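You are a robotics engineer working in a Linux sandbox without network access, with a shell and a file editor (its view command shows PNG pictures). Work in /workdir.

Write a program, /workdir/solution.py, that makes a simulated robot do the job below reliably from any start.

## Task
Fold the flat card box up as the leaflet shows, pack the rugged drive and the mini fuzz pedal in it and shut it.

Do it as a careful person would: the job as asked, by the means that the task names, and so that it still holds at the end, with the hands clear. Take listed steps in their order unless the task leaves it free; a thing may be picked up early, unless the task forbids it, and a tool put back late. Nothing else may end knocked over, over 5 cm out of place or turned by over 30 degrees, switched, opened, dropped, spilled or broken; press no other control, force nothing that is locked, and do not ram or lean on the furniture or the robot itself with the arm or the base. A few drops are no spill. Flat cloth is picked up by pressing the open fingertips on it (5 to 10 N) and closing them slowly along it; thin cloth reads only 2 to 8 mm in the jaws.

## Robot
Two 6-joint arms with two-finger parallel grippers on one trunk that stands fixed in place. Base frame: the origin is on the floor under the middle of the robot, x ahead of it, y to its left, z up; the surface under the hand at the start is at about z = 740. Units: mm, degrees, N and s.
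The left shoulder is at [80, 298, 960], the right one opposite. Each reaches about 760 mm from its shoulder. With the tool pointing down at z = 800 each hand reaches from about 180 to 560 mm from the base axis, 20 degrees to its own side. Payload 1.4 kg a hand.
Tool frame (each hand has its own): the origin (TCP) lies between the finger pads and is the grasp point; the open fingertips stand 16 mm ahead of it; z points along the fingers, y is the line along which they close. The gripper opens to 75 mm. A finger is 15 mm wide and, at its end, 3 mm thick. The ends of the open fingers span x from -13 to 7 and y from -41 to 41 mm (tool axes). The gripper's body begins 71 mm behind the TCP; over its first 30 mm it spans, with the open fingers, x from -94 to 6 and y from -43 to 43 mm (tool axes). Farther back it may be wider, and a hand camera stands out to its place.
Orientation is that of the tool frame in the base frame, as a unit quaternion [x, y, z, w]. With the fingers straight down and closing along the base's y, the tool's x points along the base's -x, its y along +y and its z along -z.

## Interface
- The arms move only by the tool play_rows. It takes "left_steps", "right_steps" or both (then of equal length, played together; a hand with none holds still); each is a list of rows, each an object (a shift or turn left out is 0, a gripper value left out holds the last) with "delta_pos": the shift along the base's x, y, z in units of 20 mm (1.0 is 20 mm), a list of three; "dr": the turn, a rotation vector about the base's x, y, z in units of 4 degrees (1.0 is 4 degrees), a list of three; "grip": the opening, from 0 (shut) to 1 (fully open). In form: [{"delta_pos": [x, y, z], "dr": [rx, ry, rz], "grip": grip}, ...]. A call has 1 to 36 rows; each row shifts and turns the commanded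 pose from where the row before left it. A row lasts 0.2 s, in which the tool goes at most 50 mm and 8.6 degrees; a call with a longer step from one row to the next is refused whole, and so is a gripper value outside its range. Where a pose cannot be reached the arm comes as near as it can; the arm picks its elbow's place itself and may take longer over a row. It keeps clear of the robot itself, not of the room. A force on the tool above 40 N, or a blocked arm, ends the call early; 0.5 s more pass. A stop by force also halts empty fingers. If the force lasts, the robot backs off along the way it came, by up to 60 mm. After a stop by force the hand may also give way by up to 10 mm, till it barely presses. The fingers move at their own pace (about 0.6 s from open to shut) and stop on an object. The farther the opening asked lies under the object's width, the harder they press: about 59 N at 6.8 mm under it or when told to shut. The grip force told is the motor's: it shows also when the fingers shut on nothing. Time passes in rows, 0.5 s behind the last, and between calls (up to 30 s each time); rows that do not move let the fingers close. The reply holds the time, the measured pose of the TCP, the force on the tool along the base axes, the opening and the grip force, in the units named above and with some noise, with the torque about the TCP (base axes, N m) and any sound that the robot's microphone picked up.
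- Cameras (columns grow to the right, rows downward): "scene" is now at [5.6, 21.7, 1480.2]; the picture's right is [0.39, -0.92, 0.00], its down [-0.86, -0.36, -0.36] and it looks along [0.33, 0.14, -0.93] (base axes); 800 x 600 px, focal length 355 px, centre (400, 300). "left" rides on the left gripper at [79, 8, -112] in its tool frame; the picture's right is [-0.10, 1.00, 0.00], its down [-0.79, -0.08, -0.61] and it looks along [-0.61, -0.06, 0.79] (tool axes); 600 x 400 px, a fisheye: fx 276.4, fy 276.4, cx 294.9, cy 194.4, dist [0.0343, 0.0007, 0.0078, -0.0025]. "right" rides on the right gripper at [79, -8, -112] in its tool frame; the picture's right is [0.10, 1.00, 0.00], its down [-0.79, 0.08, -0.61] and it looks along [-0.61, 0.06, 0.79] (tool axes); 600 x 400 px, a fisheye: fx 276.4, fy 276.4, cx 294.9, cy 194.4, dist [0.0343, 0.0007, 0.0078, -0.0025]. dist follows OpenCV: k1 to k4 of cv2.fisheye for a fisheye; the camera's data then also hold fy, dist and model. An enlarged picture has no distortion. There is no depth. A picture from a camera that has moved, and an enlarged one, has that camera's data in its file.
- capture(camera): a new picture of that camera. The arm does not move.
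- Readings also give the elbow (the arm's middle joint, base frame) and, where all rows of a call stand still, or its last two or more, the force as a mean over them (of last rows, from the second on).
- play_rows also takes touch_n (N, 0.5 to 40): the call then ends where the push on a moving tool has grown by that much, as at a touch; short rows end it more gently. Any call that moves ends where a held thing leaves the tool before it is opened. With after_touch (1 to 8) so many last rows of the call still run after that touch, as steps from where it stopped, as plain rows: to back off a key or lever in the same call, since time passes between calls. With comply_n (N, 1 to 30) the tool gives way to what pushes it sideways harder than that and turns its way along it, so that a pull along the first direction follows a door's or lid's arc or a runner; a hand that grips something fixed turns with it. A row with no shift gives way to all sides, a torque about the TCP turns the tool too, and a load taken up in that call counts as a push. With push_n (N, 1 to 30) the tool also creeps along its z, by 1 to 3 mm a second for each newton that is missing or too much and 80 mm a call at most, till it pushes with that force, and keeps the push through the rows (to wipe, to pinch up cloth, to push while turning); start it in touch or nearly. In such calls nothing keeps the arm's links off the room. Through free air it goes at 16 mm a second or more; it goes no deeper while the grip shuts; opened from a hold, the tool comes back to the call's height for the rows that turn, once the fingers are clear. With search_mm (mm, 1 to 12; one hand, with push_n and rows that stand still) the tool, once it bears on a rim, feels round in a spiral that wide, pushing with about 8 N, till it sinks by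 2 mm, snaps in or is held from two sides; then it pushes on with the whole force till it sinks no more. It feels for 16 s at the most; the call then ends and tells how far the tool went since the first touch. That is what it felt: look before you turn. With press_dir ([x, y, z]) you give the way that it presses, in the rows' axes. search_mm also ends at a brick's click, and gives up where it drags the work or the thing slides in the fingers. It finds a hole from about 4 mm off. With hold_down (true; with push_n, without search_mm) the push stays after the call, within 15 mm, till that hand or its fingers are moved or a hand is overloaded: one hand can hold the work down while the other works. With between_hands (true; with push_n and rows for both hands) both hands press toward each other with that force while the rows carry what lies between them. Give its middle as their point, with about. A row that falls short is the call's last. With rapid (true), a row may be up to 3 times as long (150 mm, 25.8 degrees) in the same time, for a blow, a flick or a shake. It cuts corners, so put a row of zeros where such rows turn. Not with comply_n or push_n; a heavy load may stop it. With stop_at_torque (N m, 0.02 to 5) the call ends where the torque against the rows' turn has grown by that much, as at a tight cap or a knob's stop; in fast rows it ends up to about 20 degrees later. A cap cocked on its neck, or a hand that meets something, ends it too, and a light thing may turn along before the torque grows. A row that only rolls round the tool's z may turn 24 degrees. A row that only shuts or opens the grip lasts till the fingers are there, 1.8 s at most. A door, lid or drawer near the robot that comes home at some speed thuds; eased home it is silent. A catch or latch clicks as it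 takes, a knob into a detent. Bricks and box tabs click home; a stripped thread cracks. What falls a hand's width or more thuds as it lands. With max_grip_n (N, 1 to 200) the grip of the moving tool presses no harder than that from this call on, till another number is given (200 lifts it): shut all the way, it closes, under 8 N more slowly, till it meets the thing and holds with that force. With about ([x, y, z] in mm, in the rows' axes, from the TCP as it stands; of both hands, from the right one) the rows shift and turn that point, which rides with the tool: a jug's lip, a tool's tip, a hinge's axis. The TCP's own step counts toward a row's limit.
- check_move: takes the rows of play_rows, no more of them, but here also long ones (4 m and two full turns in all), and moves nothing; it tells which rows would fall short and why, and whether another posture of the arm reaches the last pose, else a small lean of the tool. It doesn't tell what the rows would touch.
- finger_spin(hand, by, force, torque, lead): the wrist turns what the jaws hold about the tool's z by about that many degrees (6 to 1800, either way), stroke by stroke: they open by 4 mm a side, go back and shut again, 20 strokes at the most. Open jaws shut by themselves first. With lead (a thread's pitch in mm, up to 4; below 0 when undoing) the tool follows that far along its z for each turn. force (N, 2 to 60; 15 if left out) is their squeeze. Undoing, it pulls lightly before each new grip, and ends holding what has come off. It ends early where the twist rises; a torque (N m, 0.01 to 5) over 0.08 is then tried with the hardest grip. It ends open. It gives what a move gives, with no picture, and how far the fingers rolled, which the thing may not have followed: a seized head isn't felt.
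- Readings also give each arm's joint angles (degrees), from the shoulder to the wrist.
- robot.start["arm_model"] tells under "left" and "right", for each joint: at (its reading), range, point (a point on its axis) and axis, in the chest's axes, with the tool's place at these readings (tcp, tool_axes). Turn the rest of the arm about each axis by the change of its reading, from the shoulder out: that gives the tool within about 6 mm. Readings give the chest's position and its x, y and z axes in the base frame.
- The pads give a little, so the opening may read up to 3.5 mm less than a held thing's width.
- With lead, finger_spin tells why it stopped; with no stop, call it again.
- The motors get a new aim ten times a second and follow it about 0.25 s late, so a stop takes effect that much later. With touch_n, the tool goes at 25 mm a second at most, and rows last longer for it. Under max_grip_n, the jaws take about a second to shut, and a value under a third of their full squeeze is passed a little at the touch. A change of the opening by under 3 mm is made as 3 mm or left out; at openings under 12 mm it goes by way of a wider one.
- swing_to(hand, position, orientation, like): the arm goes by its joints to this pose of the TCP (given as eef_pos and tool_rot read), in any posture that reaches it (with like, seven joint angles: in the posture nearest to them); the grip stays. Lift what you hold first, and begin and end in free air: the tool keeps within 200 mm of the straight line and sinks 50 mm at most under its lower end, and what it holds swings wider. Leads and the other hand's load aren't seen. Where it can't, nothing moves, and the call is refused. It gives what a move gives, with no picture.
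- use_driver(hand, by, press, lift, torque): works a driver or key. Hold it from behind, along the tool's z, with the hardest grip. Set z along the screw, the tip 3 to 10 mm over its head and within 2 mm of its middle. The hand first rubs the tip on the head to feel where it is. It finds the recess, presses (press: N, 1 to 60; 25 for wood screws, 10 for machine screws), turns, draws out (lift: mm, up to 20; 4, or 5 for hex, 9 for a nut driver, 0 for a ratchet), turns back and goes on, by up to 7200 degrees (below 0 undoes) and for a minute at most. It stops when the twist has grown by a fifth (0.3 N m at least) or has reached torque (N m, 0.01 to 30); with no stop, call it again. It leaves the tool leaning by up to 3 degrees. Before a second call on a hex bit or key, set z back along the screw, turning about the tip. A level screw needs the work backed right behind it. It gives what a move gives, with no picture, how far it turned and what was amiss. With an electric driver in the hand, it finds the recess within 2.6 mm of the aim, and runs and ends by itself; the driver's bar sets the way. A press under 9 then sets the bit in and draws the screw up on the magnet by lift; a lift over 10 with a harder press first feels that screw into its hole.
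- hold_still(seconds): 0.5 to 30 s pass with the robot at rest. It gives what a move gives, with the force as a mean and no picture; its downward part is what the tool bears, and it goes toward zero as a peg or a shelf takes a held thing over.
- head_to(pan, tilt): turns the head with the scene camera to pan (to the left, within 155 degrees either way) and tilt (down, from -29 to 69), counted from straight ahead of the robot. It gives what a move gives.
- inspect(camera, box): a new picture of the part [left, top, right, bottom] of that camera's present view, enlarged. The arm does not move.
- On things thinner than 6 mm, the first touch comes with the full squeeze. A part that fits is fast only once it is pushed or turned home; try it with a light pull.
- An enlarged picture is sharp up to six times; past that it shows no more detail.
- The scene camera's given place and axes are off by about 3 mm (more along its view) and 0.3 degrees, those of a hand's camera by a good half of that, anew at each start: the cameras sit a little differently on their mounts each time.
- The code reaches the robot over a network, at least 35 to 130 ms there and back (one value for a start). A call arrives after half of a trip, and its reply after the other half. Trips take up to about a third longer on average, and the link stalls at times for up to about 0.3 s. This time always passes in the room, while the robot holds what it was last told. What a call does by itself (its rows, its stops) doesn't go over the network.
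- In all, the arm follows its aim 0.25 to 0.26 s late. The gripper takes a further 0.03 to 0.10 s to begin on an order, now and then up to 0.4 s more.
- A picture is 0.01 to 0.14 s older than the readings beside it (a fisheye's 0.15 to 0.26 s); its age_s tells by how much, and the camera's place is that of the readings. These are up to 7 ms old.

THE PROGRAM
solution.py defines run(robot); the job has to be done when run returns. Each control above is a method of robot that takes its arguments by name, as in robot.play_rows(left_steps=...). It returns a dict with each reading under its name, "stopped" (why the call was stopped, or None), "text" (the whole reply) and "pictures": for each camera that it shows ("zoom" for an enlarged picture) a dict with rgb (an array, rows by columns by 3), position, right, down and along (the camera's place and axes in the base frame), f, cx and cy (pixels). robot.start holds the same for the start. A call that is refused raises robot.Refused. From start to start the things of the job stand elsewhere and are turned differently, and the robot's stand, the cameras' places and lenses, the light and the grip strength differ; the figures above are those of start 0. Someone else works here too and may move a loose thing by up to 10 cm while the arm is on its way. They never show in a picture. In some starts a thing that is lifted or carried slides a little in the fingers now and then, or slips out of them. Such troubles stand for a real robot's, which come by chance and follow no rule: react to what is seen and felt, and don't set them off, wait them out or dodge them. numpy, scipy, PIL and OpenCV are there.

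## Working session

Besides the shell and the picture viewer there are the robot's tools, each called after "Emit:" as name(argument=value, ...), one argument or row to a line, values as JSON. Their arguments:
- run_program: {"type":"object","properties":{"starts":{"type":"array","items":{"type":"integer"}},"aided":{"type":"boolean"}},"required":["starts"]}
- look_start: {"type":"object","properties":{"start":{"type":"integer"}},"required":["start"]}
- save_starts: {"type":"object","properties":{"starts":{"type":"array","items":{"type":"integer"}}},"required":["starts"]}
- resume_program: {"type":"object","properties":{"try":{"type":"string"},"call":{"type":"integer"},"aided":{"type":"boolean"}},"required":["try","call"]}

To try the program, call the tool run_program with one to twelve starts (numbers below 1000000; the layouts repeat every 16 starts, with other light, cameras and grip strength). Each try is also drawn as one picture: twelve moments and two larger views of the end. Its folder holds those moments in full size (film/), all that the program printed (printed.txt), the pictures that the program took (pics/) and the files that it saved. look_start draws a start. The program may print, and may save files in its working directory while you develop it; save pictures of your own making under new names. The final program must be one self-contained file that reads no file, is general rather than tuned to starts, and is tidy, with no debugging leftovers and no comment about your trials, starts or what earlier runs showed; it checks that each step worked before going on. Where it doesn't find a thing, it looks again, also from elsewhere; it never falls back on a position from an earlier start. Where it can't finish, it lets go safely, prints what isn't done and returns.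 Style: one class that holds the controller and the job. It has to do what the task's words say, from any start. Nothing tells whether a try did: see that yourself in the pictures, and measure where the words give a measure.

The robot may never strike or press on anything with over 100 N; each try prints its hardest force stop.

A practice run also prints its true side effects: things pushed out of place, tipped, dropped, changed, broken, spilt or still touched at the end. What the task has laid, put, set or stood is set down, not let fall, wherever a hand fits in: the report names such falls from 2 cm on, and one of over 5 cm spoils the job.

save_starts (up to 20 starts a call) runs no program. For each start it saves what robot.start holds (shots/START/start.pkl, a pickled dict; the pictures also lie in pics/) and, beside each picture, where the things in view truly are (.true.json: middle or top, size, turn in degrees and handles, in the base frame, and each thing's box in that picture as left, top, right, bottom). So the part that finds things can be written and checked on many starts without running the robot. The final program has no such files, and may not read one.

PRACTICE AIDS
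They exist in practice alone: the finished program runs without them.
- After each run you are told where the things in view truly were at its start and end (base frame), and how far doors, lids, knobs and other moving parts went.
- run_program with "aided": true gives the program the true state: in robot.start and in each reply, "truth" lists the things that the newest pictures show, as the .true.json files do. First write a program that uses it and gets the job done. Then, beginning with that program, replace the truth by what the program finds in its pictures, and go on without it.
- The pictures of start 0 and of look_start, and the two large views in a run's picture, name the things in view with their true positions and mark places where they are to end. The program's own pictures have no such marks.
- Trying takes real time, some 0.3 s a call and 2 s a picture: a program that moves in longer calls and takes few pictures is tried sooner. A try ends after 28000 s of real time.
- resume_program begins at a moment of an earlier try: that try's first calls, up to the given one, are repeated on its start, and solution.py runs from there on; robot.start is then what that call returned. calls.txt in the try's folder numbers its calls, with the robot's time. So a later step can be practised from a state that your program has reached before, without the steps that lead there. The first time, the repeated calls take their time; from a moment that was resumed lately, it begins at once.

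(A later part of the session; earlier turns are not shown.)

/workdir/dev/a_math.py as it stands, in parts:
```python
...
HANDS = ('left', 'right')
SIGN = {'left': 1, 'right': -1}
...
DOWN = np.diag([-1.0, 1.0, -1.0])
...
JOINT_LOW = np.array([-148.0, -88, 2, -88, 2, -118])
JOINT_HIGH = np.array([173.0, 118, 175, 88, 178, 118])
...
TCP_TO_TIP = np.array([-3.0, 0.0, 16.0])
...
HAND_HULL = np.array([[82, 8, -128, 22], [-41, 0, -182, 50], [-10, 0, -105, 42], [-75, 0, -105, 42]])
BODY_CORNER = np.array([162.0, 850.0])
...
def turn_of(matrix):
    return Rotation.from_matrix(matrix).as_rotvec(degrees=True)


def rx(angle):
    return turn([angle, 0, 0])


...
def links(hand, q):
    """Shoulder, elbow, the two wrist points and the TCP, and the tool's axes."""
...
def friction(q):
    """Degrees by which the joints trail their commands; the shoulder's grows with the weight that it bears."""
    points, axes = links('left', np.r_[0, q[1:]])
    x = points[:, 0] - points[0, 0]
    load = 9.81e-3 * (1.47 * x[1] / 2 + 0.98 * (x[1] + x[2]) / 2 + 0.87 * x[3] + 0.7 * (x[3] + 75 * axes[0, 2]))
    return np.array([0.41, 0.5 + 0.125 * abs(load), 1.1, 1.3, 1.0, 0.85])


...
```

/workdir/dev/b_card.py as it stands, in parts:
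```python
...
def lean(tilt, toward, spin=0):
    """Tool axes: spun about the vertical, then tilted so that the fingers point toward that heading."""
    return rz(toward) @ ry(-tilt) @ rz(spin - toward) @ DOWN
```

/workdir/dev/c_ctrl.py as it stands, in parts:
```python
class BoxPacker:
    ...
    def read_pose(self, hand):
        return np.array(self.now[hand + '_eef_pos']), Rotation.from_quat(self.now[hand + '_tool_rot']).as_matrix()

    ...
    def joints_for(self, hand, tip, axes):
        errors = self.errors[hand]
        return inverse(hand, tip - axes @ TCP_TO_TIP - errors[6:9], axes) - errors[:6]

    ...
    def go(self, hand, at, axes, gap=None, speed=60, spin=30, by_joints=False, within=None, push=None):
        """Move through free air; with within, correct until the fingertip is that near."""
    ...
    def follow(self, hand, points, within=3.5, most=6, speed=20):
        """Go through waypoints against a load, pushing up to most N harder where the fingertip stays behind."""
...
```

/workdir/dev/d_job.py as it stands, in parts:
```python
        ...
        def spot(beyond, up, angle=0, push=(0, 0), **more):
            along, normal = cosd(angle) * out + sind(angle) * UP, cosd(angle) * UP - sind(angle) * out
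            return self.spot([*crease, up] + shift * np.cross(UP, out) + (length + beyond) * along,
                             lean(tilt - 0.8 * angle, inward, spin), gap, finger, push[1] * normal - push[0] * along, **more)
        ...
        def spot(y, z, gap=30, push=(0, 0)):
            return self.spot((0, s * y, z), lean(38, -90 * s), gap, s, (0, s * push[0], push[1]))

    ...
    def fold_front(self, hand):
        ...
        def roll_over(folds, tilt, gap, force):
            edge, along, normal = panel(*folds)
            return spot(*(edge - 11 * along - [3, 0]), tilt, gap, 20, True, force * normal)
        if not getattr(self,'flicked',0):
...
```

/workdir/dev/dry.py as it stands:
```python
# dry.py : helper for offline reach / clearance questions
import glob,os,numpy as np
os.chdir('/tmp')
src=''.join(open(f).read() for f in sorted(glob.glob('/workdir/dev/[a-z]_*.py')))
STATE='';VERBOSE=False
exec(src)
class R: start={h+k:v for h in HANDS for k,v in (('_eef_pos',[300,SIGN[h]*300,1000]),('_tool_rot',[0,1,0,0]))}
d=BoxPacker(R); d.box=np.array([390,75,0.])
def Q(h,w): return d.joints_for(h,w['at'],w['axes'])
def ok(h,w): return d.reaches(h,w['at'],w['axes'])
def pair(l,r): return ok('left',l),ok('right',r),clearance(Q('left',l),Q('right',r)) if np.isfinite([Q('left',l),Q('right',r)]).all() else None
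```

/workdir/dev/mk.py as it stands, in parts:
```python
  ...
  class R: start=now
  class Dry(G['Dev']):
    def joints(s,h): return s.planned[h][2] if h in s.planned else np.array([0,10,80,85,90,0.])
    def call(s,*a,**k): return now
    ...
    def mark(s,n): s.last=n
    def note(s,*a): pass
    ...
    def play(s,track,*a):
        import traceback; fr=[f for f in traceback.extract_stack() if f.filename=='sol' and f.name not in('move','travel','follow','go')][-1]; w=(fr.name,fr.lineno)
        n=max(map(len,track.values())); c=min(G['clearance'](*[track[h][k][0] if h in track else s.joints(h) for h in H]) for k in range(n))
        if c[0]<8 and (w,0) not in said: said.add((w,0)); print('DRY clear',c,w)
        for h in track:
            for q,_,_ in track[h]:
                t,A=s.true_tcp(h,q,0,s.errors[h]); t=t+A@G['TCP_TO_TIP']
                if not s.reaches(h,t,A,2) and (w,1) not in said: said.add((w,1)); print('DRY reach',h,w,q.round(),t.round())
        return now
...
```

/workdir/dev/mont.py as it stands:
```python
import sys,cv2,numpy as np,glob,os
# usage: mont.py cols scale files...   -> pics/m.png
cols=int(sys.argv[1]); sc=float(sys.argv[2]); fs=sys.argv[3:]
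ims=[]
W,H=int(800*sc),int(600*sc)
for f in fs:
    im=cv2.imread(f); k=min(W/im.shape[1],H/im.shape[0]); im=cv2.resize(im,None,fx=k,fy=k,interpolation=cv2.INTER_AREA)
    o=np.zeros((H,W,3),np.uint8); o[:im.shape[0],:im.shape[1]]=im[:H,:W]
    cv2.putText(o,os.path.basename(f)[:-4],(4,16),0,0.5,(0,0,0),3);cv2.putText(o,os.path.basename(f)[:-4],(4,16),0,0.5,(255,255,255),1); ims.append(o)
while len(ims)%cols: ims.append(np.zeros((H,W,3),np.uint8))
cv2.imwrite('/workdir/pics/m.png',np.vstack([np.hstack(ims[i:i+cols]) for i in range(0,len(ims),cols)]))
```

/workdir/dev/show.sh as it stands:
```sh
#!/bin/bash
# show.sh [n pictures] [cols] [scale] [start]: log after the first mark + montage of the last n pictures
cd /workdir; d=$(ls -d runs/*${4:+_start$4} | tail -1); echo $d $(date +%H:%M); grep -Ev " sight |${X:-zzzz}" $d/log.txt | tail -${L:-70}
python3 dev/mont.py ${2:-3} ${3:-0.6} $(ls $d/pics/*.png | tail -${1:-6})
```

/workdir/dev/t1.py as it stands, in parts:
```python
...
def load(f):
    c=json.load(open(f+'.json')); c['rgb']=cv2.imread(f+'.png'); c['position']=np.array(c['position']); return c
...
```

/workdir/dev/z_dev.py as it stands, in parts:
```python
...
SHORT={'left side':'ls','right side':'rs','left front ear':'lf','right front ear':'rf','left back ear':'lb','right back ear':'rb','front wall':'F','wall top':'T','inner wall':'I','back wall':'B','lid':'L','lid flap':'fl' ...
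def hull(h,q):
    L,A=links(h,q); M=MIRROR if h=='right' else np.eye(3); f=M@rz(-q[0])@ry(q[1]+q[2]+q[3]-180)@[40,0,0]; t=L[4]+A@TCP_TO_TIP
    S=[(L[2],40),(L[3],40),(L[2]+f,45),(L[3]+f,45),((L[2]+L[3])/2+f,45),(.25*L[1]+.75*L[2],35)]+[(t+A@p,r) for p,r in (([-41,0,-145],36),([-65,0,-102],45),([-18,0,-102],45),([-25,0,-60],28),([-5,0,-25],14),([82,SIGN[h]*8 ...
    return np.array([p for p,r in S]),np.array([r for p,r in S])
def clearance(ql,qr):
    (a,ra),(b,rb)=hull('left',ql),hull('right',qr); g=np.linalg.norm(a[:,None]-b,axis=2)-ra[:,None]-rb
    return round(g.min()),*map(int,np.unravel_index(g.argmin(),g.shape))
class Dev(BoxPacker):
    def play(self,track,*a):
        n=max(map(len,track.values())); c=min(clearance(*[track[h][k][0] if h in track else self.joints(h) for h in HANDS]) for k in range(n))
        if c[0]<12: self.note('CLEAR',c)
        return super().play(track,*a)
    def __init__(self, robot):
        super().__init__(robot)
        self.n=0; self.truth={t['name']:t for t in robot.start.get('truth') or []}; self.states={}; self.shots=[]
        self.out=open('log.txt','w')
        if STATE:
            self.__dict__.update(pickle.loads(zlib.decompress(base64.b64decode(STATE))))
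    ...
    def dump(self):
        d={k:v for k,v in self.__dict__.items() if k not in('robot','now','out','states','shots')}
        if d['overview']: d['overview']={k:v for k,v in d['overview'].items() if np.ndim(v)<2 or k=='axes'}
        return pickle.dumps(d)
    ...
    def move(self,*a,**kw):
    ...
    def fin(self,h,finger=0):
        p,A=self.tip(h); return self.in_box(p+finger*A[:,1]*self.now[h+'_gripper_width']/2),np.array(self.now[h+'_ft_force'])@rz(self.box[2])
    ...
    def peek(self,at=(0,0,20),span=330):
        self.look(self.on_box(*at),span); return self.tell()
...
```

View /workdir/pics/m.png

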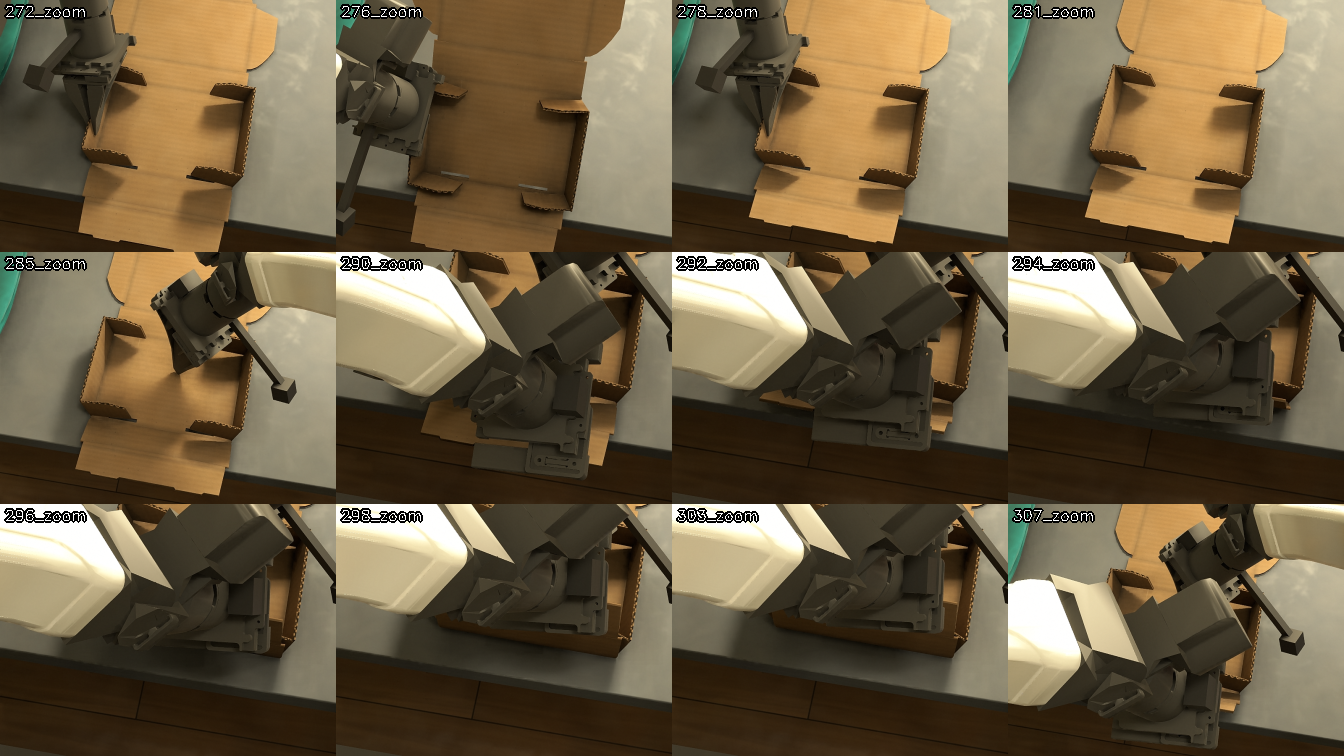

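```bash
cd /workdir
python3 - <<'EOF'
p='/workdir/dev/d_job.py'; s=open(p).read()
s=s.replace("return spot(*(edge - 11 * along - [3, 0]), tilt, gap, 20, True, force * normal)",
"""at = edge - 12 * along - [np.interp(sum(folds), [90, 130, 200], [6, 3, 0]), 0]
            return spot(*at, tilt, min(gap, at[0] + 68) if sum(folds) > 190 else gap, 22, True, force * np.maximum(normal, [0, -1]))""")
s+='''        self.move(60, 25, True, **{hand: [spot(-130,95,20,50,22,True), spot(-128,62,20,50,22,True)]})
        for a in (((60,2,2),20,50,1),((75,5,4),20,50,2.5),((90,8,6),15,50,4),((92,14,11),15,50,6.5),((92,24,14),10,50,7.5),((92,38,17),10,50,8.5),((92,52,20),10,50,9),((91,66,23),10,50,9),((90,78,30),10,50,9),((90,86,38),5,50,9)):
            self.follow(hand,[roll_over(*a)]); self.note(a,self.peek((-50,0,30),250))
        self.mark('over')
        for a in (((90,90,50),3,50,9),((90,90,65),0,50,10),((90,90,80),0,50,15)):
            self.move(10,**{hand:roll_over(*a)}); self.note(a,*self.fin(hand),self.now[hand+'_gripper_width'],self.peek((-50,0,30),250))
        self.move(10,**{hand:[spot(-68,15,0,7,22,push=(0,-6)),dict(seconds=1)]}); self.note(*self.fin(hand),self.now[hand+'_gripper_width'],self.peek((-50,0,30),250))
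        self.mark('squeezed')
'''
open(p,'w').write(s)
p='/workdir/dev/z_dev.py'; s=open(p).read()
s=s.replace("def hull(h,q):","def hull(h,q,g=0):").replace("([-25,0,-60],28),([-5,0,-25],14),([82,SIGN[h]*8,-128],28))]","([-25,g/2,-60],28),([-5,g/2,-25],14),([82,SIGN[h]*8,-128],28),([-25,-g/2,-60],28),([-5,-g/2,-25],14))]")
s=s.replace("def clearance(ql,qr):","def clearance(ql,qr,gl=0,gr=0):").replace("hull('left',ql),hull('right',qr)","hull('left',ql,gl),hull('right',qr,gr)")
a=s.index("    def play(self,track,*a):"); b=s.index("    def __init__")
s=s[:a]+'''    def clear(self,track):
        n=max(map(len,track.values())); out=[]
        for lead in (0,1):
            def row(h,k):
                q,g,p=track[h][k] if h in track else (self.joints(h),self.opening[h],self.push[h])
                w=np.clip((q-(track[h][k-1][0] if k else self.joints(h)))/.08,-1,1) if h in track else np.zeros(6)
                return q+lead*self.lead(h,q,w,p),g
            out.append(min(clearance(l[0],r[0],l[1],r[1]) for l,r in ((row('left',k),row('right',k)) for k in range(n))))
        return out
    def play(self,track,*a):
        c=self.clear(track)
        if c[0][0]<12 or c[1][0]<0: self.note('CLEAR',c)
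        return super().play(track,*a)
'''+s[b:]
open(p,'w').write(s)
p='/workdir/dev/mk.py'; s=open(p).read()
a=s.index("        n=max(map(len,track"); b=s.index("and (w,0) not in said")
s=s[:a]+"        c=s.clear(track)\n        if (c[0][0]<8 or c[1][0]<-5) "+s[b:]
s=s.replace("        for h in track:\n","        for h in track:\n            s.push[h],s.opening[h]=track[h][-1][2],track[h][-1][1]\n")
open(p,'w').write(s)
EOF
cat > dev/e10.py <<'EOF'
def experiment(d):
    global VERBOSE
    VERBOSE=False
    d.fold_front('left')
EOF
python3 dev/mk.py dev/e10.py 036 stage1
```

```text
resume call 262
```

Emit:
resume_program(
  try="036_start12",
  call=262,
  aided=true,
)

```text
start 12: the program ran to its end; ended at 426 s after 59 calls; force stops 0; side effects: post box is still touched; post box inner is still touched; picture: runs/037_start12/film.png
truly, at the start (base frame, mm): flat card box middle [441.0, 22.0, 741.0], turned -90.0 degrees; rugged drive middle [571.0, -219.0, 749.0], turned 153.0 degrees; flat card box inside top [443.0, 22.0, 743.0], turned -90.0 degrees; mini fuzz pedal middle [374.0, -228.0, 756.0], turned 29.0 degrees; flat card box inner wall middle [303.0, 22.0, 741.0], turned to -0.0 degrees (shut 90.0, open 0.0); flat card box wall top middle [328.0, 22.0, 741.0], turned to -0.0 degrees (shut 90.0, open 0.0); cleaner bottle cap middle [341.0, -470.0, 748.0], turned 90.0 degrees; flat card box front wall middle [353.0, 22.0, 741.0], turned to -0.0 degrees (shut 90.0, open 0.0); flat card box left front ear middle [350.0, 135.0, 741.0], turned to -0.0 degrees (shut 90.0, open 0.0); flat card box right front ear middle [351.0, -91.0, 741.0], turned to -0.0 degrees (shut 90.0, open 0.0); flat card box left side middle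 [441.0, 135.0, 741.0], turned to 0.0 degrees (shut 90.0, open 0.0); flat card box right side middle [441.0, -91.0, 741.0], turned to 0.0 degrees (shut 90.0, open 0.0); duster middle [486.0, -394.0, 756.0], its own corners [[472.0, -278.0, 742.0], [413.0, -367.0, 741.0], [402.0, -487.0, 741.0], [553.0, -401.0, 741.0]], 29% lying open; flat card box back wall middle [529.0, 22.0, 741.0], turned to -0.0 degrees (shut 90.0, open 0.0); flat card box left back ear middle [528.0, 135.0, 741.0], turned to 0.0 degrees (shut 90.0, open 0.0); flat card box right back ear middle [529.0, -91.0, 741.0], turned to 0.0 degrees (shut 90.0, open 0.0)
truly, at the end (base frame, mm): flat card box middle [392.0, 68.0, 741.0], turned -91.0 degrees; rugged drive middle [571.0, -219.0, 749.0], turned 153.0 degrees; flat card box inside top [394.0, 68.0, 743.0], turned -91.0 degrees; mini fuzz pedal middle [374.0, -228.0, 756.0], turned 29.0 degrees; flat card box inner wall middle [275.0, 70.0, 790.0], turned to 11.6 degrees (shut 90.0, open 0.0); flat card box wall top middle [288.0, 70.0, 769.0], turned to 10.2 degrees (shut 90.0, open 0.0); flat card box back wall middle [480.0, 66.0, 741.0], turned to 0.1 degrees (shut 90.0, open 0.0); flat card box right back ear middle [452.0, -6.0, 768.0], turned to 94.5 degrees (shut 90.0, open 0.0); flat card box front wall middle [308.0, 69.0, 754.0], turned to 36.2 degrees (shut 90.0, open 0.0); flat card box right side middle [390.0, -29.0, 763.0], turned to 76.9 degrees (shut 90.0, open 0.0); flat card box left front ear middle [330.0, 140.0, 769.0], turned to 90.2 degrees (shut 90.0, open 0.0); flat card box left back ear middle [453.0, 140.0, 768.0], turned to 97.1 degrees (shut 90.0, open 0.0); flat card box right front ear middle [328.0,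 -1.0, 769.0], turned to 90.9 degrees (shut 90.0, open 0.0); flat card box left side middle [394.0, 165.0, 762.0], turned to 74.7 degrees (shut 90.0, open 0.0); flat card box lid middle [563.0, 65.0, 742.0], turned to -0.1 degrees (shut 90.0, open 0.0); flat card box right lid wing middle [564.0, -38.0, 742.0], turned to 0.0 degrees (shut 90.0, open 0.0)
truly, parts that move: flat card box inner wall turns from 90 (shut) to 0 (open) degrees: -0 at the start, -0 to 11.6 on the way, 11.6 at the end; flat card box wall top turns from 90 (shut) to 0 (open) degrees: -0 at the start, -0.1 to 10.2 on the way, 10.2 at the end; flat card box front wall turns from 90 (shut) to 0 (open) degrees: -0 at the start, -0 to 94.5 on the way, 36.2 at the end; flat card box left front ear turns from 90 (shut) to 0 (open) degrees: -0 at the start, -0 to 107.5 on the way, 90.2 at the end; flat card box right front ear turns from 90 (shut) to 0 (open) degrees: -0 at the start, -0 to 111.4 on the way, 90.9 at the end; flat card box left side turns from 90 (shut) to 0 (open) degrees: 0 at the start, 0 to 78.3 on the way, 74.7 at the end; flat card box right side turns from 90 (shut) to 0 (open) degrees: 0 at the start, 0 to 77.3 on the way, 76.9 at the end; flat card box back wall turns from 90 (shut) to 0 (open) degrees: -0 at the start, -0.5 to 0.1 on the way, 0.1 at the end
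```

```bash
cd /workdir && L=70 dev/show.sh 4 4 0.42 | sed 's/left hand out of reach, approached as far as the arm can//'
```

```text
runs/037_start12 05:43
263 TEXT [": row 3 (row 3: the arm would meet the robot's body; short by 7.0 mm and 2.0 degrees)"]
264 TEXT [": row 1 (row 1: the arm would meet the robot's body; short by 33.0 mm and 5.0 degrees)"]
264    follow [-135.    -3.2   62.5] lack 29.1 [ 52.8  -0.7 -42.5] push 1.0
265    follow [-135.    -3.2   62.5] lack 26.2 [ 49.5  -2.8 -43.3] push 2.5
266    follow [-135.    -3.2   62.5] lack 21.6 [ 44.6  -5.2 -44.7] push 4.0
267    follow [-135.    -3.2   62.5] lack 13.4 [ 37.9  -2.3 -50.6] push 5.5
268 ((60, 2, 2), 20, 50, 1) F=54 I=1 lb=97 lf=90 ls=75 rb=94 rf=91 rs=77 T=1 box=[392, 68, 741],-1,t0
269    follow [-113.    -3.2   70.8] lack 38.3 [ 43.5   1.9 -54.5] push 2.5
270    follow [-113.    -3.2   70.8] lack 36.1 [ 40.9   0.9 -55.4] push 4.0
271    follow [-113.    -3.2   70.8] lack 31.7 [ 36.5   2.1 -58.9] push 5.5
272    follow [-113.    -3.2   70.8] lack 24.0 [ 28.8   3.2 -63.6] push 7.0
273 ((75, 5, 4), 20, 50, 2.5) F=54 I=1 lb=97 lf=90 ls=75 rb=94 rf=91 rs=77 T=1 box=[392, 68, 741],-1,t0
274    follow [-89.1  -2.4  74. ] lack 49.2 [ 35.7  -0.1 -55.4] push 4.0
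275    follow [-89.1  -2.4  74. ] lack 47.0 [ 32.5   0.3 -57. ] push 5.5
276    follow [-89.1  -2.4  74. ] lack 44.5 [ 29.2  -0.4 -58.6] push 7.0
277    follow [-89.1  -2.4  74. ] lack 38.9 [ 22.1  -0.3 -62. ] push 8.5
278 ((90, 8, 6), 15, 50, 4) F=54 I=1 lb=97 lf=90 ls=75 rb=94 rf=91 rs=77 T=1 box=[392, 68, 741],-1,t0
279    follow [-79.4  -2.4  71.8] lack 52.0 [ 26.7  -2.2 -58.2] push 6.5
280    follow [-79.4  -2.4  71.8] lack 50.1 [ 23.4  -1.9 -59.6] push 8.0
281    follow [-79.4  -2.4  71.8] lack 46.8 [ 18.3  -0.7 -61.5] push 9.5
282    follow [-79.4  -2.4  71.8] lack 44.3 [ 13.8   1.1 -64. ] push 11.0
283 ((92, 14, 11), 15, 50, 6.5) F=54 I=1 lb=97 lf=90 ls=75 rb=94 rf=91 rs=77 T=1 box=[392, 68, 741],-1,t0
284    follow [-72.1  -1.6  70. ] lack 55.0 [ 27.   -7.2 -50.6] push 7.5
285    follow [-72.1  -1.6  70. ] lack 57.3 [ 30.1  -8.1 -49.9] push 9.0
286    follow [-72.1  -1.6  70. ] lack 56.9 [ 28.4  -7.7 -50.8] push 10.5
287    follow [-72.1  -1.6  70. ] lack 55.1 [ 26.7  -9.7 -49.4] push 12.0
288 ((92, 24, 14), 10, 50, 7.5) F=54 I=1 lb=97 lf=90 ls=75 rb=94 rf=91 rs=77 T=1 box=[392, 68, 741],-1,t0
289    follow [-64.   -1.6  62.9] lack 60.3 [ 36.3  -7.7 -46.3] push 8.5
290    follow [-64.   -1.6  62.9] lack 59.2 [ 36.   -8.4 -44.8] push 10.0
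291    follow [-64.   -1.6  62.9] lack 59.2 [ 35.3  -8.6 -45. ] push 11.5
292    follow [-64.   -1.6  62.9] lack 58.1 [ 34.3  -9.5 -44. ] push 13.0
293 ((92, 38, 17), 10, 50, 8.5) F=54 I=1 lb=97 lf=90 ls=75 rb=94 rf=91 rs=77 T=1 box=[392, 68, 741],-1,t0
294    follow [-58.2  -1.6  54. ] lack 54.9 [ 48.4  -8.  -41.8] push 9.0
295    follow [-58.2  -1.6  54. ] lack 52.9 [ 51.1  -9.6 -38.6] push 10.5
296    follow [-58.2  -1.6  54. ] lack 52.1 [ 51.3 -10.7 -37.5] push 12.0
297    follow [-58.2  -1.6  54. ] lack 49.6 [ 53.4 -13.1 -34. ] push 13.5
298 ((92, 52, 20), 10, 50, 9) F=54 I=1 lb=97 lf=90 ls=75 rb=94 rf=91 rs=77 T=1 box=[392, 68, 741],-1,t0
299    follow [-55.9  -1.6  44.7] lack 27.5 [ 79.2 -25.7 -26.2] push 9.0
300    follow [-55.9  -1.6  44.7] lack 24.9 [ 82.6 -27.7 -23.3] push 10.5
301    follow [-55.9  -1.6  44.7] lack 22.2 [ 86.2 -30.4 -20.4] push 12.0
302    follow [-55.9  -1.6  44.7] lack 20.0 [ 89.  -33.4 -18. ] push 13.5
303 ((91, 66, 23), 10, 50, 9) F=47 I=1 lb=97 lf=90 ls=75 rb=94 rf=91 rs=77 T=1 box=[392, 68, 741],-1,t0
304    follow [-49.7  -1.2  35.5] lack 27.6 [ 84.7 -26.1 -26.4] push 8.6
305    follow [-49.7  -1.2  35.5] lack 25.9 [ 85.6 -26.6 -24.4] push 10.1
306    follow [-49.7  -1.2  35.5] lack 24.7 [ 86.1 -27.3 -23. ] push 11.6
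307    follow [-49.7  -1.2  35.5] lack 24.8 [ 86.2 -27.4 -22.8] push 13.1
308 ((90, 78, 30), 10, 50, 9) F=42 lb=97 lf=90 ls=75 rb=94 rf=91 rs=77 box=[392, 68, 741],-1,t0
309    follow [-51.4  -0.5  28.7] lack 32.4 [ 77.2 -20.2 -31.2] push 7.5
310    follow [-51.4  -0.5  28.7] lack 30.3 [ 80.2 -22.9 -28.9] push 9.0
311    follow [-51.4  -0.5  28.7] lack 28.2 [ 82.3 -24.8 -26.7] push 10.5
312    follow [-51.4  -0.5  28.7] lack 26.9 [ 83.8 -26.  -25.1] push 12.0
313 ((90, 86, 38), 5, 50, 9) F=42 lb=97 lf=90 ls=75 rb=94 rf=91 rs=77 box=[392, 68, 741],-1,t0
313 === MARK over t 419.1
315 ((90, 90, 50), 3, 50, 9) [-130.2   18.4   56.9] [-6.1  3.   1.2] 27.0 F=42 lb=97 lf=90 ls=75 rb=94 rf=91 rs=77 box=[392, 68, 741],-1,t0
315 CLEAR [(10, 7, 8), (23, 3, 2)]
317 ((90, 90, 65), 0, 50, 10) [-125.6   13.    56. ] [-8.   3.2 -0.3] 21.1 F=42 lb=97 lf=90 ls=75 rb=94 rf=91 rs=77 box=[392, 68, 741],-1,t0
317 CLEAR [(11, 7, 8), (21, 3, 2)]
319 ((90, 90, 80), 0, 50, 15) [-127.5   10.7   54.6] [ 4.6 -2.2  0.6] 14.7 F=42 lb=97 lf=90 ls=75 rb=94 rf=91 rs=77 box=[392, 68, 741],-1,t0
321 [-124.5   10.4   59.3] [ 6.8 -3.8  2.2] 7.4 F=36 I=12 lb=97 lf=90 ls=75 rb=94 rf=91 rs=77 T=10 box=[392, 68, 741],-1,t0
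321 === MARK squeezed t 426.1
321 === MARK end t 426.1
```

```bash
cd /workdir && cat > /tmp/t.py <<'EOF'
exec(open('/workdir/dev/dry.py').read())
import pickle
d.__dict__.update(pickle.loads(pickle.load(open('/workdir/runs/036_start12/states.pkl','rb'))['stage1'][1]))
print(d.errors['left'][:9], d.box)
q0=d.planned['left'][2]
for x,z in ((-130,95),(-128,62)):
    w=d.spot((x,0,z),rx(-22)@lean(20,0,-90),50,1); q=Q('left',w); c=q+friction(q)*np.sign(q-q0); q0=q
    L,A=links('left',c); print(c, '\n',L, '\n', L[4]+A@TCP_TO_TIP+HAND_HULL[:,:3]@A.T)
EOF
python3 /tmp/t.py; cat dev/e9.py | head -40; grep -n "^263\|^264" runs/037_start12/calls.txt | cut -c1-600
```

```text
[ 0.3  0.1  0.1  0.   1.5 -1.5 -0.3 -0.2  0. ] [389.8  71.5  -0.6]
[ 60.6  -5.4 147.5   7.8  96.4 -25.6] 
 [[  69.8  282.6  960. ]
 [  57.6  304.3 1222.8]
 [ 154.6  131.9 1066.3]
 [ 172.8   99.5 1002.4]
 [ 228.7   76.4  841.3]] 
 [[ 196.3  192.2  907.5]
 [ 172.9   99.4 1002.1]
 [ 198.5   98.4  923.2]
 [ 199.9   39.1  949.9]]
[ 59.4   3.8 150.9  -2.8  94.2 -27.6] 
 [[  70.2  282.8  960. ]
 [  79.2  267.6 1223.4]
 [ 160.   130.9 1027.5]
 [ 177.8  100.9  962.2]
 [ 227.6   80.4  798.8]] 
 [[200.8 195.3 869. ]
 [177.9 100.8 961.9]
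 [200.9 101.1 882.2]
 [201.4  41.2 907.4]]
def experiment(d):
    out=[]; g=np.random.default_rng(0)
    def rows(hand,poses):
        tcp,ax=d.aim[hand]; R=[]
        for at,A in poses:
            t=at-A@TCP_TO_TIP; R.append(dict(delta_pos=((t-tcp)/20).tolist(),dr=(turn_of(A@ax.T)/4).tolist())); tcp,ax=t,A
        return R
    d.errors={h:np.zeros(15) for h in HANDS}
    while len(out)<260:
        P={}
        for h in HANDS:
            s=SIGN[h]; sp=g.uniform(-110,60); A=lean(g.uniform(0,45),s*g.uniform(-130,30),s*sp); x=400+g.uniform(-70,70); z=800+g.uniform(0,60)
            P[h]=[(np.array([330.,s*330,900]),lean(0,0,s*sp))]+[(np.array([x,s*y,z]),A) for y in np.arange(140,-28,-5)]
        if not all(d.reaches(h,*P[h][k],2) for h in HANDS for k in (1,12,24)): continue
        r=d.robot.check_move(**{h+'_steps':rows(h,P[h]) for h in HANDS}); out.append((P,r['text']))
    pickle.dump(out,open('chk.pkl','wb'))
263:263 382.1 s play_rows
264:264 382.9 s play_rows
```

```bash
cd /workdir && cat > dev/e12.py <<'EOF'
def experiment(d):
    out=[]; g=np.random.default_rng(0)
    def rows(hand,poses):
        tcp,ax=d.aim[hand]; R=[]
        for at,A in poses:
            t=at-A@TCP_TO_TIP; R.append(dict(delta_pos=((t-tcp)/20).tolist(),dr=(turn_of(A@ax.T)/4).tolist())); tcp,ax=t,A
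        return R
    keep=d.errors; d.errors={h:np.zeros(15) for h in HANDS}; h='left'
    def inlim(at,A): q=d.joints_for(h,at,A); return np.all(q>JOINT_LOW+2) and np.all(q<JOINT_HIGH-2)
    while len(out)<300:
        A=lean(g.uniform(0,45),g.uniform(-130,60),g.uniform(-120,50)); y=g.uniform(-20,240); z=g.uniform(745,900)
        P=[(np.array([x,y,z]),A) for x in np.arange(380,169,-6.)]
        if not (inlim(*P[0]) and inlim(*P[20])): continue
        r=d.robot.check_move(left_steps=rows(h,P)); out.append((P,r['text']))
    pickle.dump(out,open('chk.pkl','wb')); d.errors=keep
    d.go(h,np.array([350,200,850.]),DOWN)
    for k in range(3):
        tcp,ax=d.aim[h]; tcp=tcp+[0,0,k*4]; b=d.read_pose(h)[0]; o=d.read_pose('right')[0]; t=d.now['t']
        r=d.call('swing_to',hand=h,position=tcp.tolist(),orientation=Rotation.from_matrix(ax).as_quat().tolist(),like=list(d.now[h+'_joint angles'])); d.aim[h]=tcp,ax
        d.note('swing',tcp,b,d.read_pose(h)[0],d.read_pose('right')[0]-o,d.now['t']-t)
    d.go(h,np.array([300,250,800.]),DOWN); d.go(h,np.array([350,200,850.]),DOWN)
EOF
NODRY=1 python3 dev/mk.py dev/e12.py 022_start13 cal
```

```text
resume call 55
```

Emit:
resume_program(
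  try="022_start13",
  call=55,
  aided=true,
)

```text
start 13: the program ran to its end; ended at 119 s after 306 calls; force stops 0; side effects: none; picture: runs/038_start13/film.png
truly, at the start (base frame, mm): flat card box middle [332.0, 72.0, 741.0], turned -71.0 degrees; rugged drive middle [481.0, -154.0, 749.0], turned -56.0 degrees; flat card box inside top [333.0, 72.0, 743.0], turned -71.0 degrees; mini fuzz pedal middle [343.0, -172.0, 756.0], turned 107.0 degrees; flat card box left side middle [296.0, 179.0, 741.0], turned to 0.0 degrees (shut 90.0, open 0.0); flat card box back wall middle [415.0, 100.0, 741.0], turned to -0.0 degrees (shut 90.0, open 0.0); flat card box front wall middle [248.0, 43.0, 741.0], turned to -0.0 degrees (shut 90.0, open 0.0); flat card box left back ear middle [379.0, 207.0, 741.0], turned to 0.0 degrees (shut 90.0, open 0.0); flat card box left front ear middle [210.0, 150.0, 741.0], turned to -0.0 degrees (shut 90.0, open 0.0); flat card box wall top middle [225.0, 35.0, 741.0], turned to -0.0 degrees (shut 90.0, open 0.0); flat card box inner wall middle [202.0, 27.0, 741.0], turned to -0.0 degrees (shut 90.0, open 0.0); flat card box right side middle [368.0, -36.0, 741.0], turned to 0.0 degrees (shut 90.0, open 0.0); flat card box lid middle [494.0, 126.0, 741.0], turned to -0.0 degrees (shut 90.0, open 0.0); flat card box right back ear middle [451.0, -7.0, 741.0], turned to 0.0 degrees (shut 90.0, open 0.0); flat card box right front ear middle [283.0, -64.0, 741.0], turned to 0.0 degrees (shut 90.0, open 0.0); flat card box left lid wing middle [464.0, 225.0, 741.0], turned to 0.0 degrees (shut 90.0, open 0.0)
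truly, at the end (base frame, mm): flat card box middle [332.0, 72.0, 741.0], turned -71.0 degrees; rugged drive middle [481.0, -154.0, 749.0], turned -56.0 degrees; flat card box inside top [333.0, 72.0, 743.0], turned -71.0 degrees; mini fuzz pedal middle [343.0, -172.0, 756.0], turned 107.0 degrees; flat card box left back ear middle [379.0, 207.0, 741.0], turned to 0.0 degrees (shut 90.0, open 0.0); flat card box left side middle [296.0, 179.0, 741.0], turned to 0.0 degrees (shut 90.0, open 0.0); flat card box back wall middle [415.0, 100.0, 741.0], turned to -0.0 degrees (shut 90.0, open 0.0); flat card box left lid wing middle [464.0, 225.0, 741.0], turned to 0.0 degrees (shut 90.0, open 0.0); flat card box left front ear middle [210.0, 150.0, 741.0], turned to -0.0 degrees (shut 90.0, open 0.0); flat card box lid middle [494.0, 126.0, 741.0], turned to -0.0 degrees (shut 90.0, open 0.0); flat card box front wall middle [248.0, 43.0, 741.0], turned to -0.0 degrees (shut 90.0, open 0.0); cleaner bottle cap middle [241.0, -420.0, 748.0], turned 90.0 degrees; flat card box wall top middle [225.0, 35.0, 741.0], turned to -0.0 degrees (shut 90.0, open 0.0); flat card box inner wall middle [202.0, 27.0, 741.0], turned to -0.0 degrees (shut 90.0, open 0.0); flat card box lid flap middle [569.0, 152.0, 741.0], turned to 0.0 degrees (shut 90.0, open 0.0); flat card box right back ear middle [451.0, -7.0, 741.0], turned to 0.0 degrees (shut 90.0, open 0.0)
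truly, parts that move: flat card box left side turns from 90 (shut) to 0 (open) degrees: 0 at the start, 0 to 0 on the way, 0 at the end; flat card box back wall turns from 90 (shut) to 0 (open) degrees: -0 at the start, -0 to -0 on the way, -0 at the end; flat card box front wall turns from 90 (shut) to 0 (open) degrees: -0 at the start, -0 to -0 on the way, -0 at the end; flat card box left back ear turns from 90 (shut) to 0 (open) degrees: 0 at the start, 0 to 0 on the way, 0 at the end; flat card box left front ear turns from 90 (shut) to 0 (open) degrees: -0 at the start, -0 to -0 on the way, -0 at the end; flat card box wall top turns from 90 (shut) to 0 (open) degrees: -0 at the start, -0 to -0 on the way, -0 at the end; flat card box inner wall turns from 90 (shut) to 0 (open) degrees: -0 at the start, -0 to -0 on the way, -0 at the end; flat card box right side turns from 90 (shut) to 0 (open) degrees: 0 at the start, 0 to 0 on the way, 0 at the end
```

```bash
cd /workdir && d=$(ls -d runs/* | tail -1); cat $d/log.txt; cp $d/chk.pkl dev/chk3.pkl; python3 -c "
import pickle
o=pickle.load(open('dev/chk3.pkl','rb'))
for P,t in o[:3]: print(t[:400])"
```

```text
56    l [ 56.7 114.7 108. ] err [-2.3 -1.4 -2. ] F [-6.9  4.6 -0.5] w 0.0
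57 swing [352.3 187.  863.3] [344.3 193.2 866.5] [345.5 192.5 866.7] [0. 0. 0.] 0.8
58 swing [352.3 187.  867.3] [345.5 192.5 866.7] [348.4 191.3 868.3] [ 0.1 -0.1  0.1] 0.8
59 swing [352.3 187.  875.3] [348.4 191.3 868.3] [352.5 190.4 872.5] [0. 0. 0.] 0.8
60    l [ 26.1 180.5  58.3] err [-2.1  0.7 -1.7] F [ 5.6 -5.1 -1.4] w 0.0
61    l [ 58.3 115.9 109. ] err [-0.7 -0.2 -1. ] F [-6.4  6.6 -0.5] w 0.0
61 === MARK end t 118.5
every row is in reach
every row is in reach
every row is in reach
```

```bash
cd /workdir; cat > /tmp/t.py <<'EOF'
exec(open('/workdir/dev/dry.py').read())
import pickle,re,collections
o=pickle.load(open('/workdir/dev/chk3.pkl','rb'))
D=[];C=collections.Counter()
for P,t in o:
    m=re.search(r'\(row (\d+): ([^;)]*)',t) 
    if not m: C[t[:30]]+=1; D.append((P,len(P),0)); continue
    k=int(re.search(r'rows? (\d+)',t).group(1))-1; C[m.group(2)[:40]]+=1
    D.append((P,k,'body' in m.group(2)))
print(C); print([t for P,t in o if 'body' in t][0][:400])
pickle.dump(D,open('/tmp/D.pkl','wb'))
import cv2
names={'cam':[79,8,-128],'wrist':[-41,0,-182],'b1':[-5,0,-102],'b2':[-80,0,-102],'tip':[0,0,0]}
im=np.full((700,1500,3),255,np.uint8)
for j,(n,p) in enumerate(names.items()):
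    for P,k,b in D:
        if k==0: continue
        at,A=P[k-1]; x,y,z=at+A@p
        for r,v in ((0,(1100-z)*.85),(350,(380-y)*.7)): cv2.circle(im,(int(j*300+x*.9),int(r+v)),2,(0,0,255) if b else (0,160,0),-1)
    cv2.putText(im,n,(j*300+5,15),0,.5,0); cv2.line(im,(j*300,0),(j*300,700),0); cv2.line(im,(j*300+146,0),(j*300+146,700),(200,200,200))
for z in (850,900,950,1000): cv2.line(im,(0,int((1100-z)*.85)),(1500,int((1100-z)*.85)),(200,200,200)); cv2.putText(im,str(z),(0,int((1100-z)*.85)),0,.4,0)
for y in (0,100,200,300): cv2.putText(im,str(y),(0,350+int((380-y)*.7)),0,.4,0)
cv2.imwrite('/workdir/pics/m.png',im)
EOF
python3 /tmp/t.py
```

```text
Counter({"the arm would meet the robot's body": 195, 'every row is in reach': 103, 'joint 6 at its end (1 is at the shoulder': 2})
left hand would fall short: row 34, 35, 36 (row 34: the arm would meet the robot's body; short by 3.0 mm and 0.0 degrees; no clear posture reaches the last pose from here)
```

View /workdir/pics/m.png

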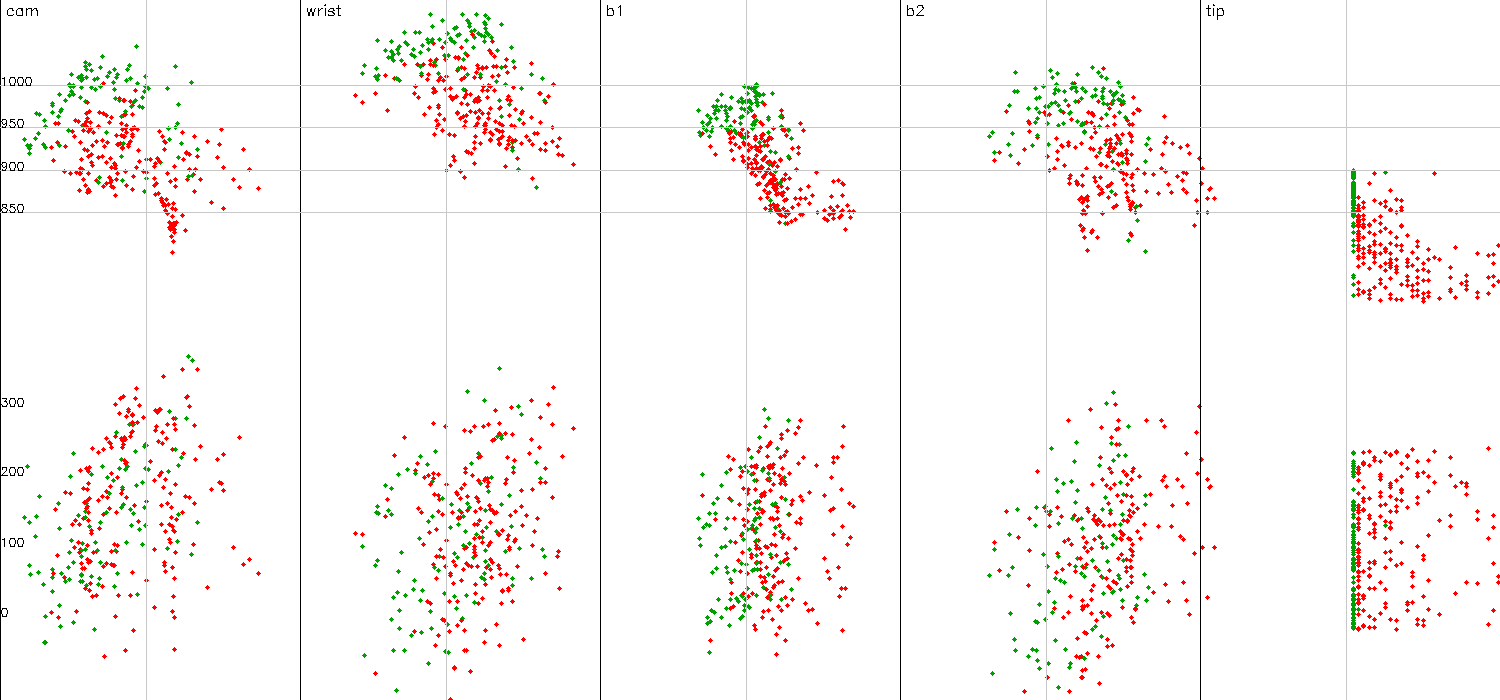

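```bash
cd /workdir && cat > /tmp/t.py <<'EOF'
exec(open('/workdir/dev/dry.py').read())
import pickle
D=pickle.load(open('/tmp/D.pkl','rb'))
hit=[(P[k][0]+[3,0,0],P[k][1]) for P,k,b in D if b and k>0]; free=[P[j] for P,k,b in D if k>0 for j in range(k-1,0,-4)]
H=[np.array(x) for x in zip(*hit)]; F=[np.array(x) for x in zip(*free)]
def dist(S,c,T):
    p=T[0][:,None]+np.einsum('nij,kj->nki',T[1],S[:,:3]); v=p[...,::2]-c
    return (np.linalg.norm(np.maximum(v,0),axis=2)+np.minimum(v.max(2),0)-S[:,3])
print('old',np.percentile(dist(HAND_HULL,BODY_CORNER,H).min(1),[0,5,25,50,75,95,100]))
S0=np.array([[82,8,-128,22],[-41,0,-182,50],[-10,30,-105,25],[-10,-30,-105,25],[-75,30,-105,25],[-75,-30,-105,25],[0,0,-5,8],[-20,0,-50,25],[25,0,-140,15]],float)
def f(x):
    S=x[2:].reshape(-1,4); return np.r_[dist(S,x[:2],H).min(1),np.minimum(dist(S,x[:2],F).min(1),0),.03*(S-S0).ravel(),.1*(x[:2]-[162,850])]
r=least_squares(f,np.r_[162,850,S0.ravel()],loss='soft_l1',f_scale=3); S=r.x[2:].reshape(-1,4); print(r.x[:2]); print(np.c_[S,np.bincount(dist(S,r.x[:2],H).argmin(1),minlength=len(S))])
e=dist(S,r.x[:2],H).min(1); print(np.percentile(e,[0,5,25,50,75,95,100]))
for i in np.argsort(-e)[:8]: print(e[i].round(),H[0][i],H[1][i][:,2],d.joints_for('left',H[0][i],H[1][i]))
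EOF
python3 /tmp/t.py
```

```text
old [-16.9  -7.3   1.   11.3  38.9  67.7  86.4]
[146.1 858.8]
[[  88.7    6.  -145.2   28.1   35. ]
 [ -55.    -8.8 -204.6   45.8    2. ]
 [  -5.2   51.9 -103.3   17.7   11. ]
 [  11.3  -47.   -84.5    7.5   31. ]
 [ -75.    30.  -105.    25.     0. ]
 [ -82.4  -14.2 -104.9   40.3   23. ]
 [   3.6   -1.7   -0.2   23.4   47. ]
 [  -3.1    1.1  -56.    33.9   46. ]
 [  25.     0.  -140.    15.     0. ]]
[-7.9 -3.7 -0.8  0.2  2.7 27.8 63. ]
63.0 [257.  234.7 896. ] [ 0.6  0.4 -0.7] [ 55.  -12.1 142.2  45.4 134.    5.3]
48.0 [221.  217.3 863.7] [ 0.2  0.2 -1. ] [ 44.  -10.7 139.1  48.4 107.5   3.8]
47.0 [221.  180.7 855.3] [ 0.  -0.5 -0.9] [ 14.  -11.6 143.9  38.9  63.   -9.2]
42.0 [215.  233.9 865.2] [ 0.2 -0.2 -1. ] [ 18.1 -27.6 147.7  44.9  81.5 -17.7]
41.0 [221.  176.3 851.8] [ 0.3 -0.1 -0.9] [ 46.2 -21.8 149.1  33.   97.6  -9.2]
39.0 [209.  170.9 876. ] [ 0.4 -0.4 -0.8] [ 48.4 -43.3 156.6  33.3  94.2 -17.5]
36.0 [209.  183.5 853.3] [ 0.1 -0.5 -0.8] [ 13.3 -20.9 151.1  35.8  60.1 -19.3]
31.0 [191.  112.1 895.3] [ 0.1 -0.6 -0.8] [ 37.5 -32.4 150.1  30.1  66.3  -6.4]
```

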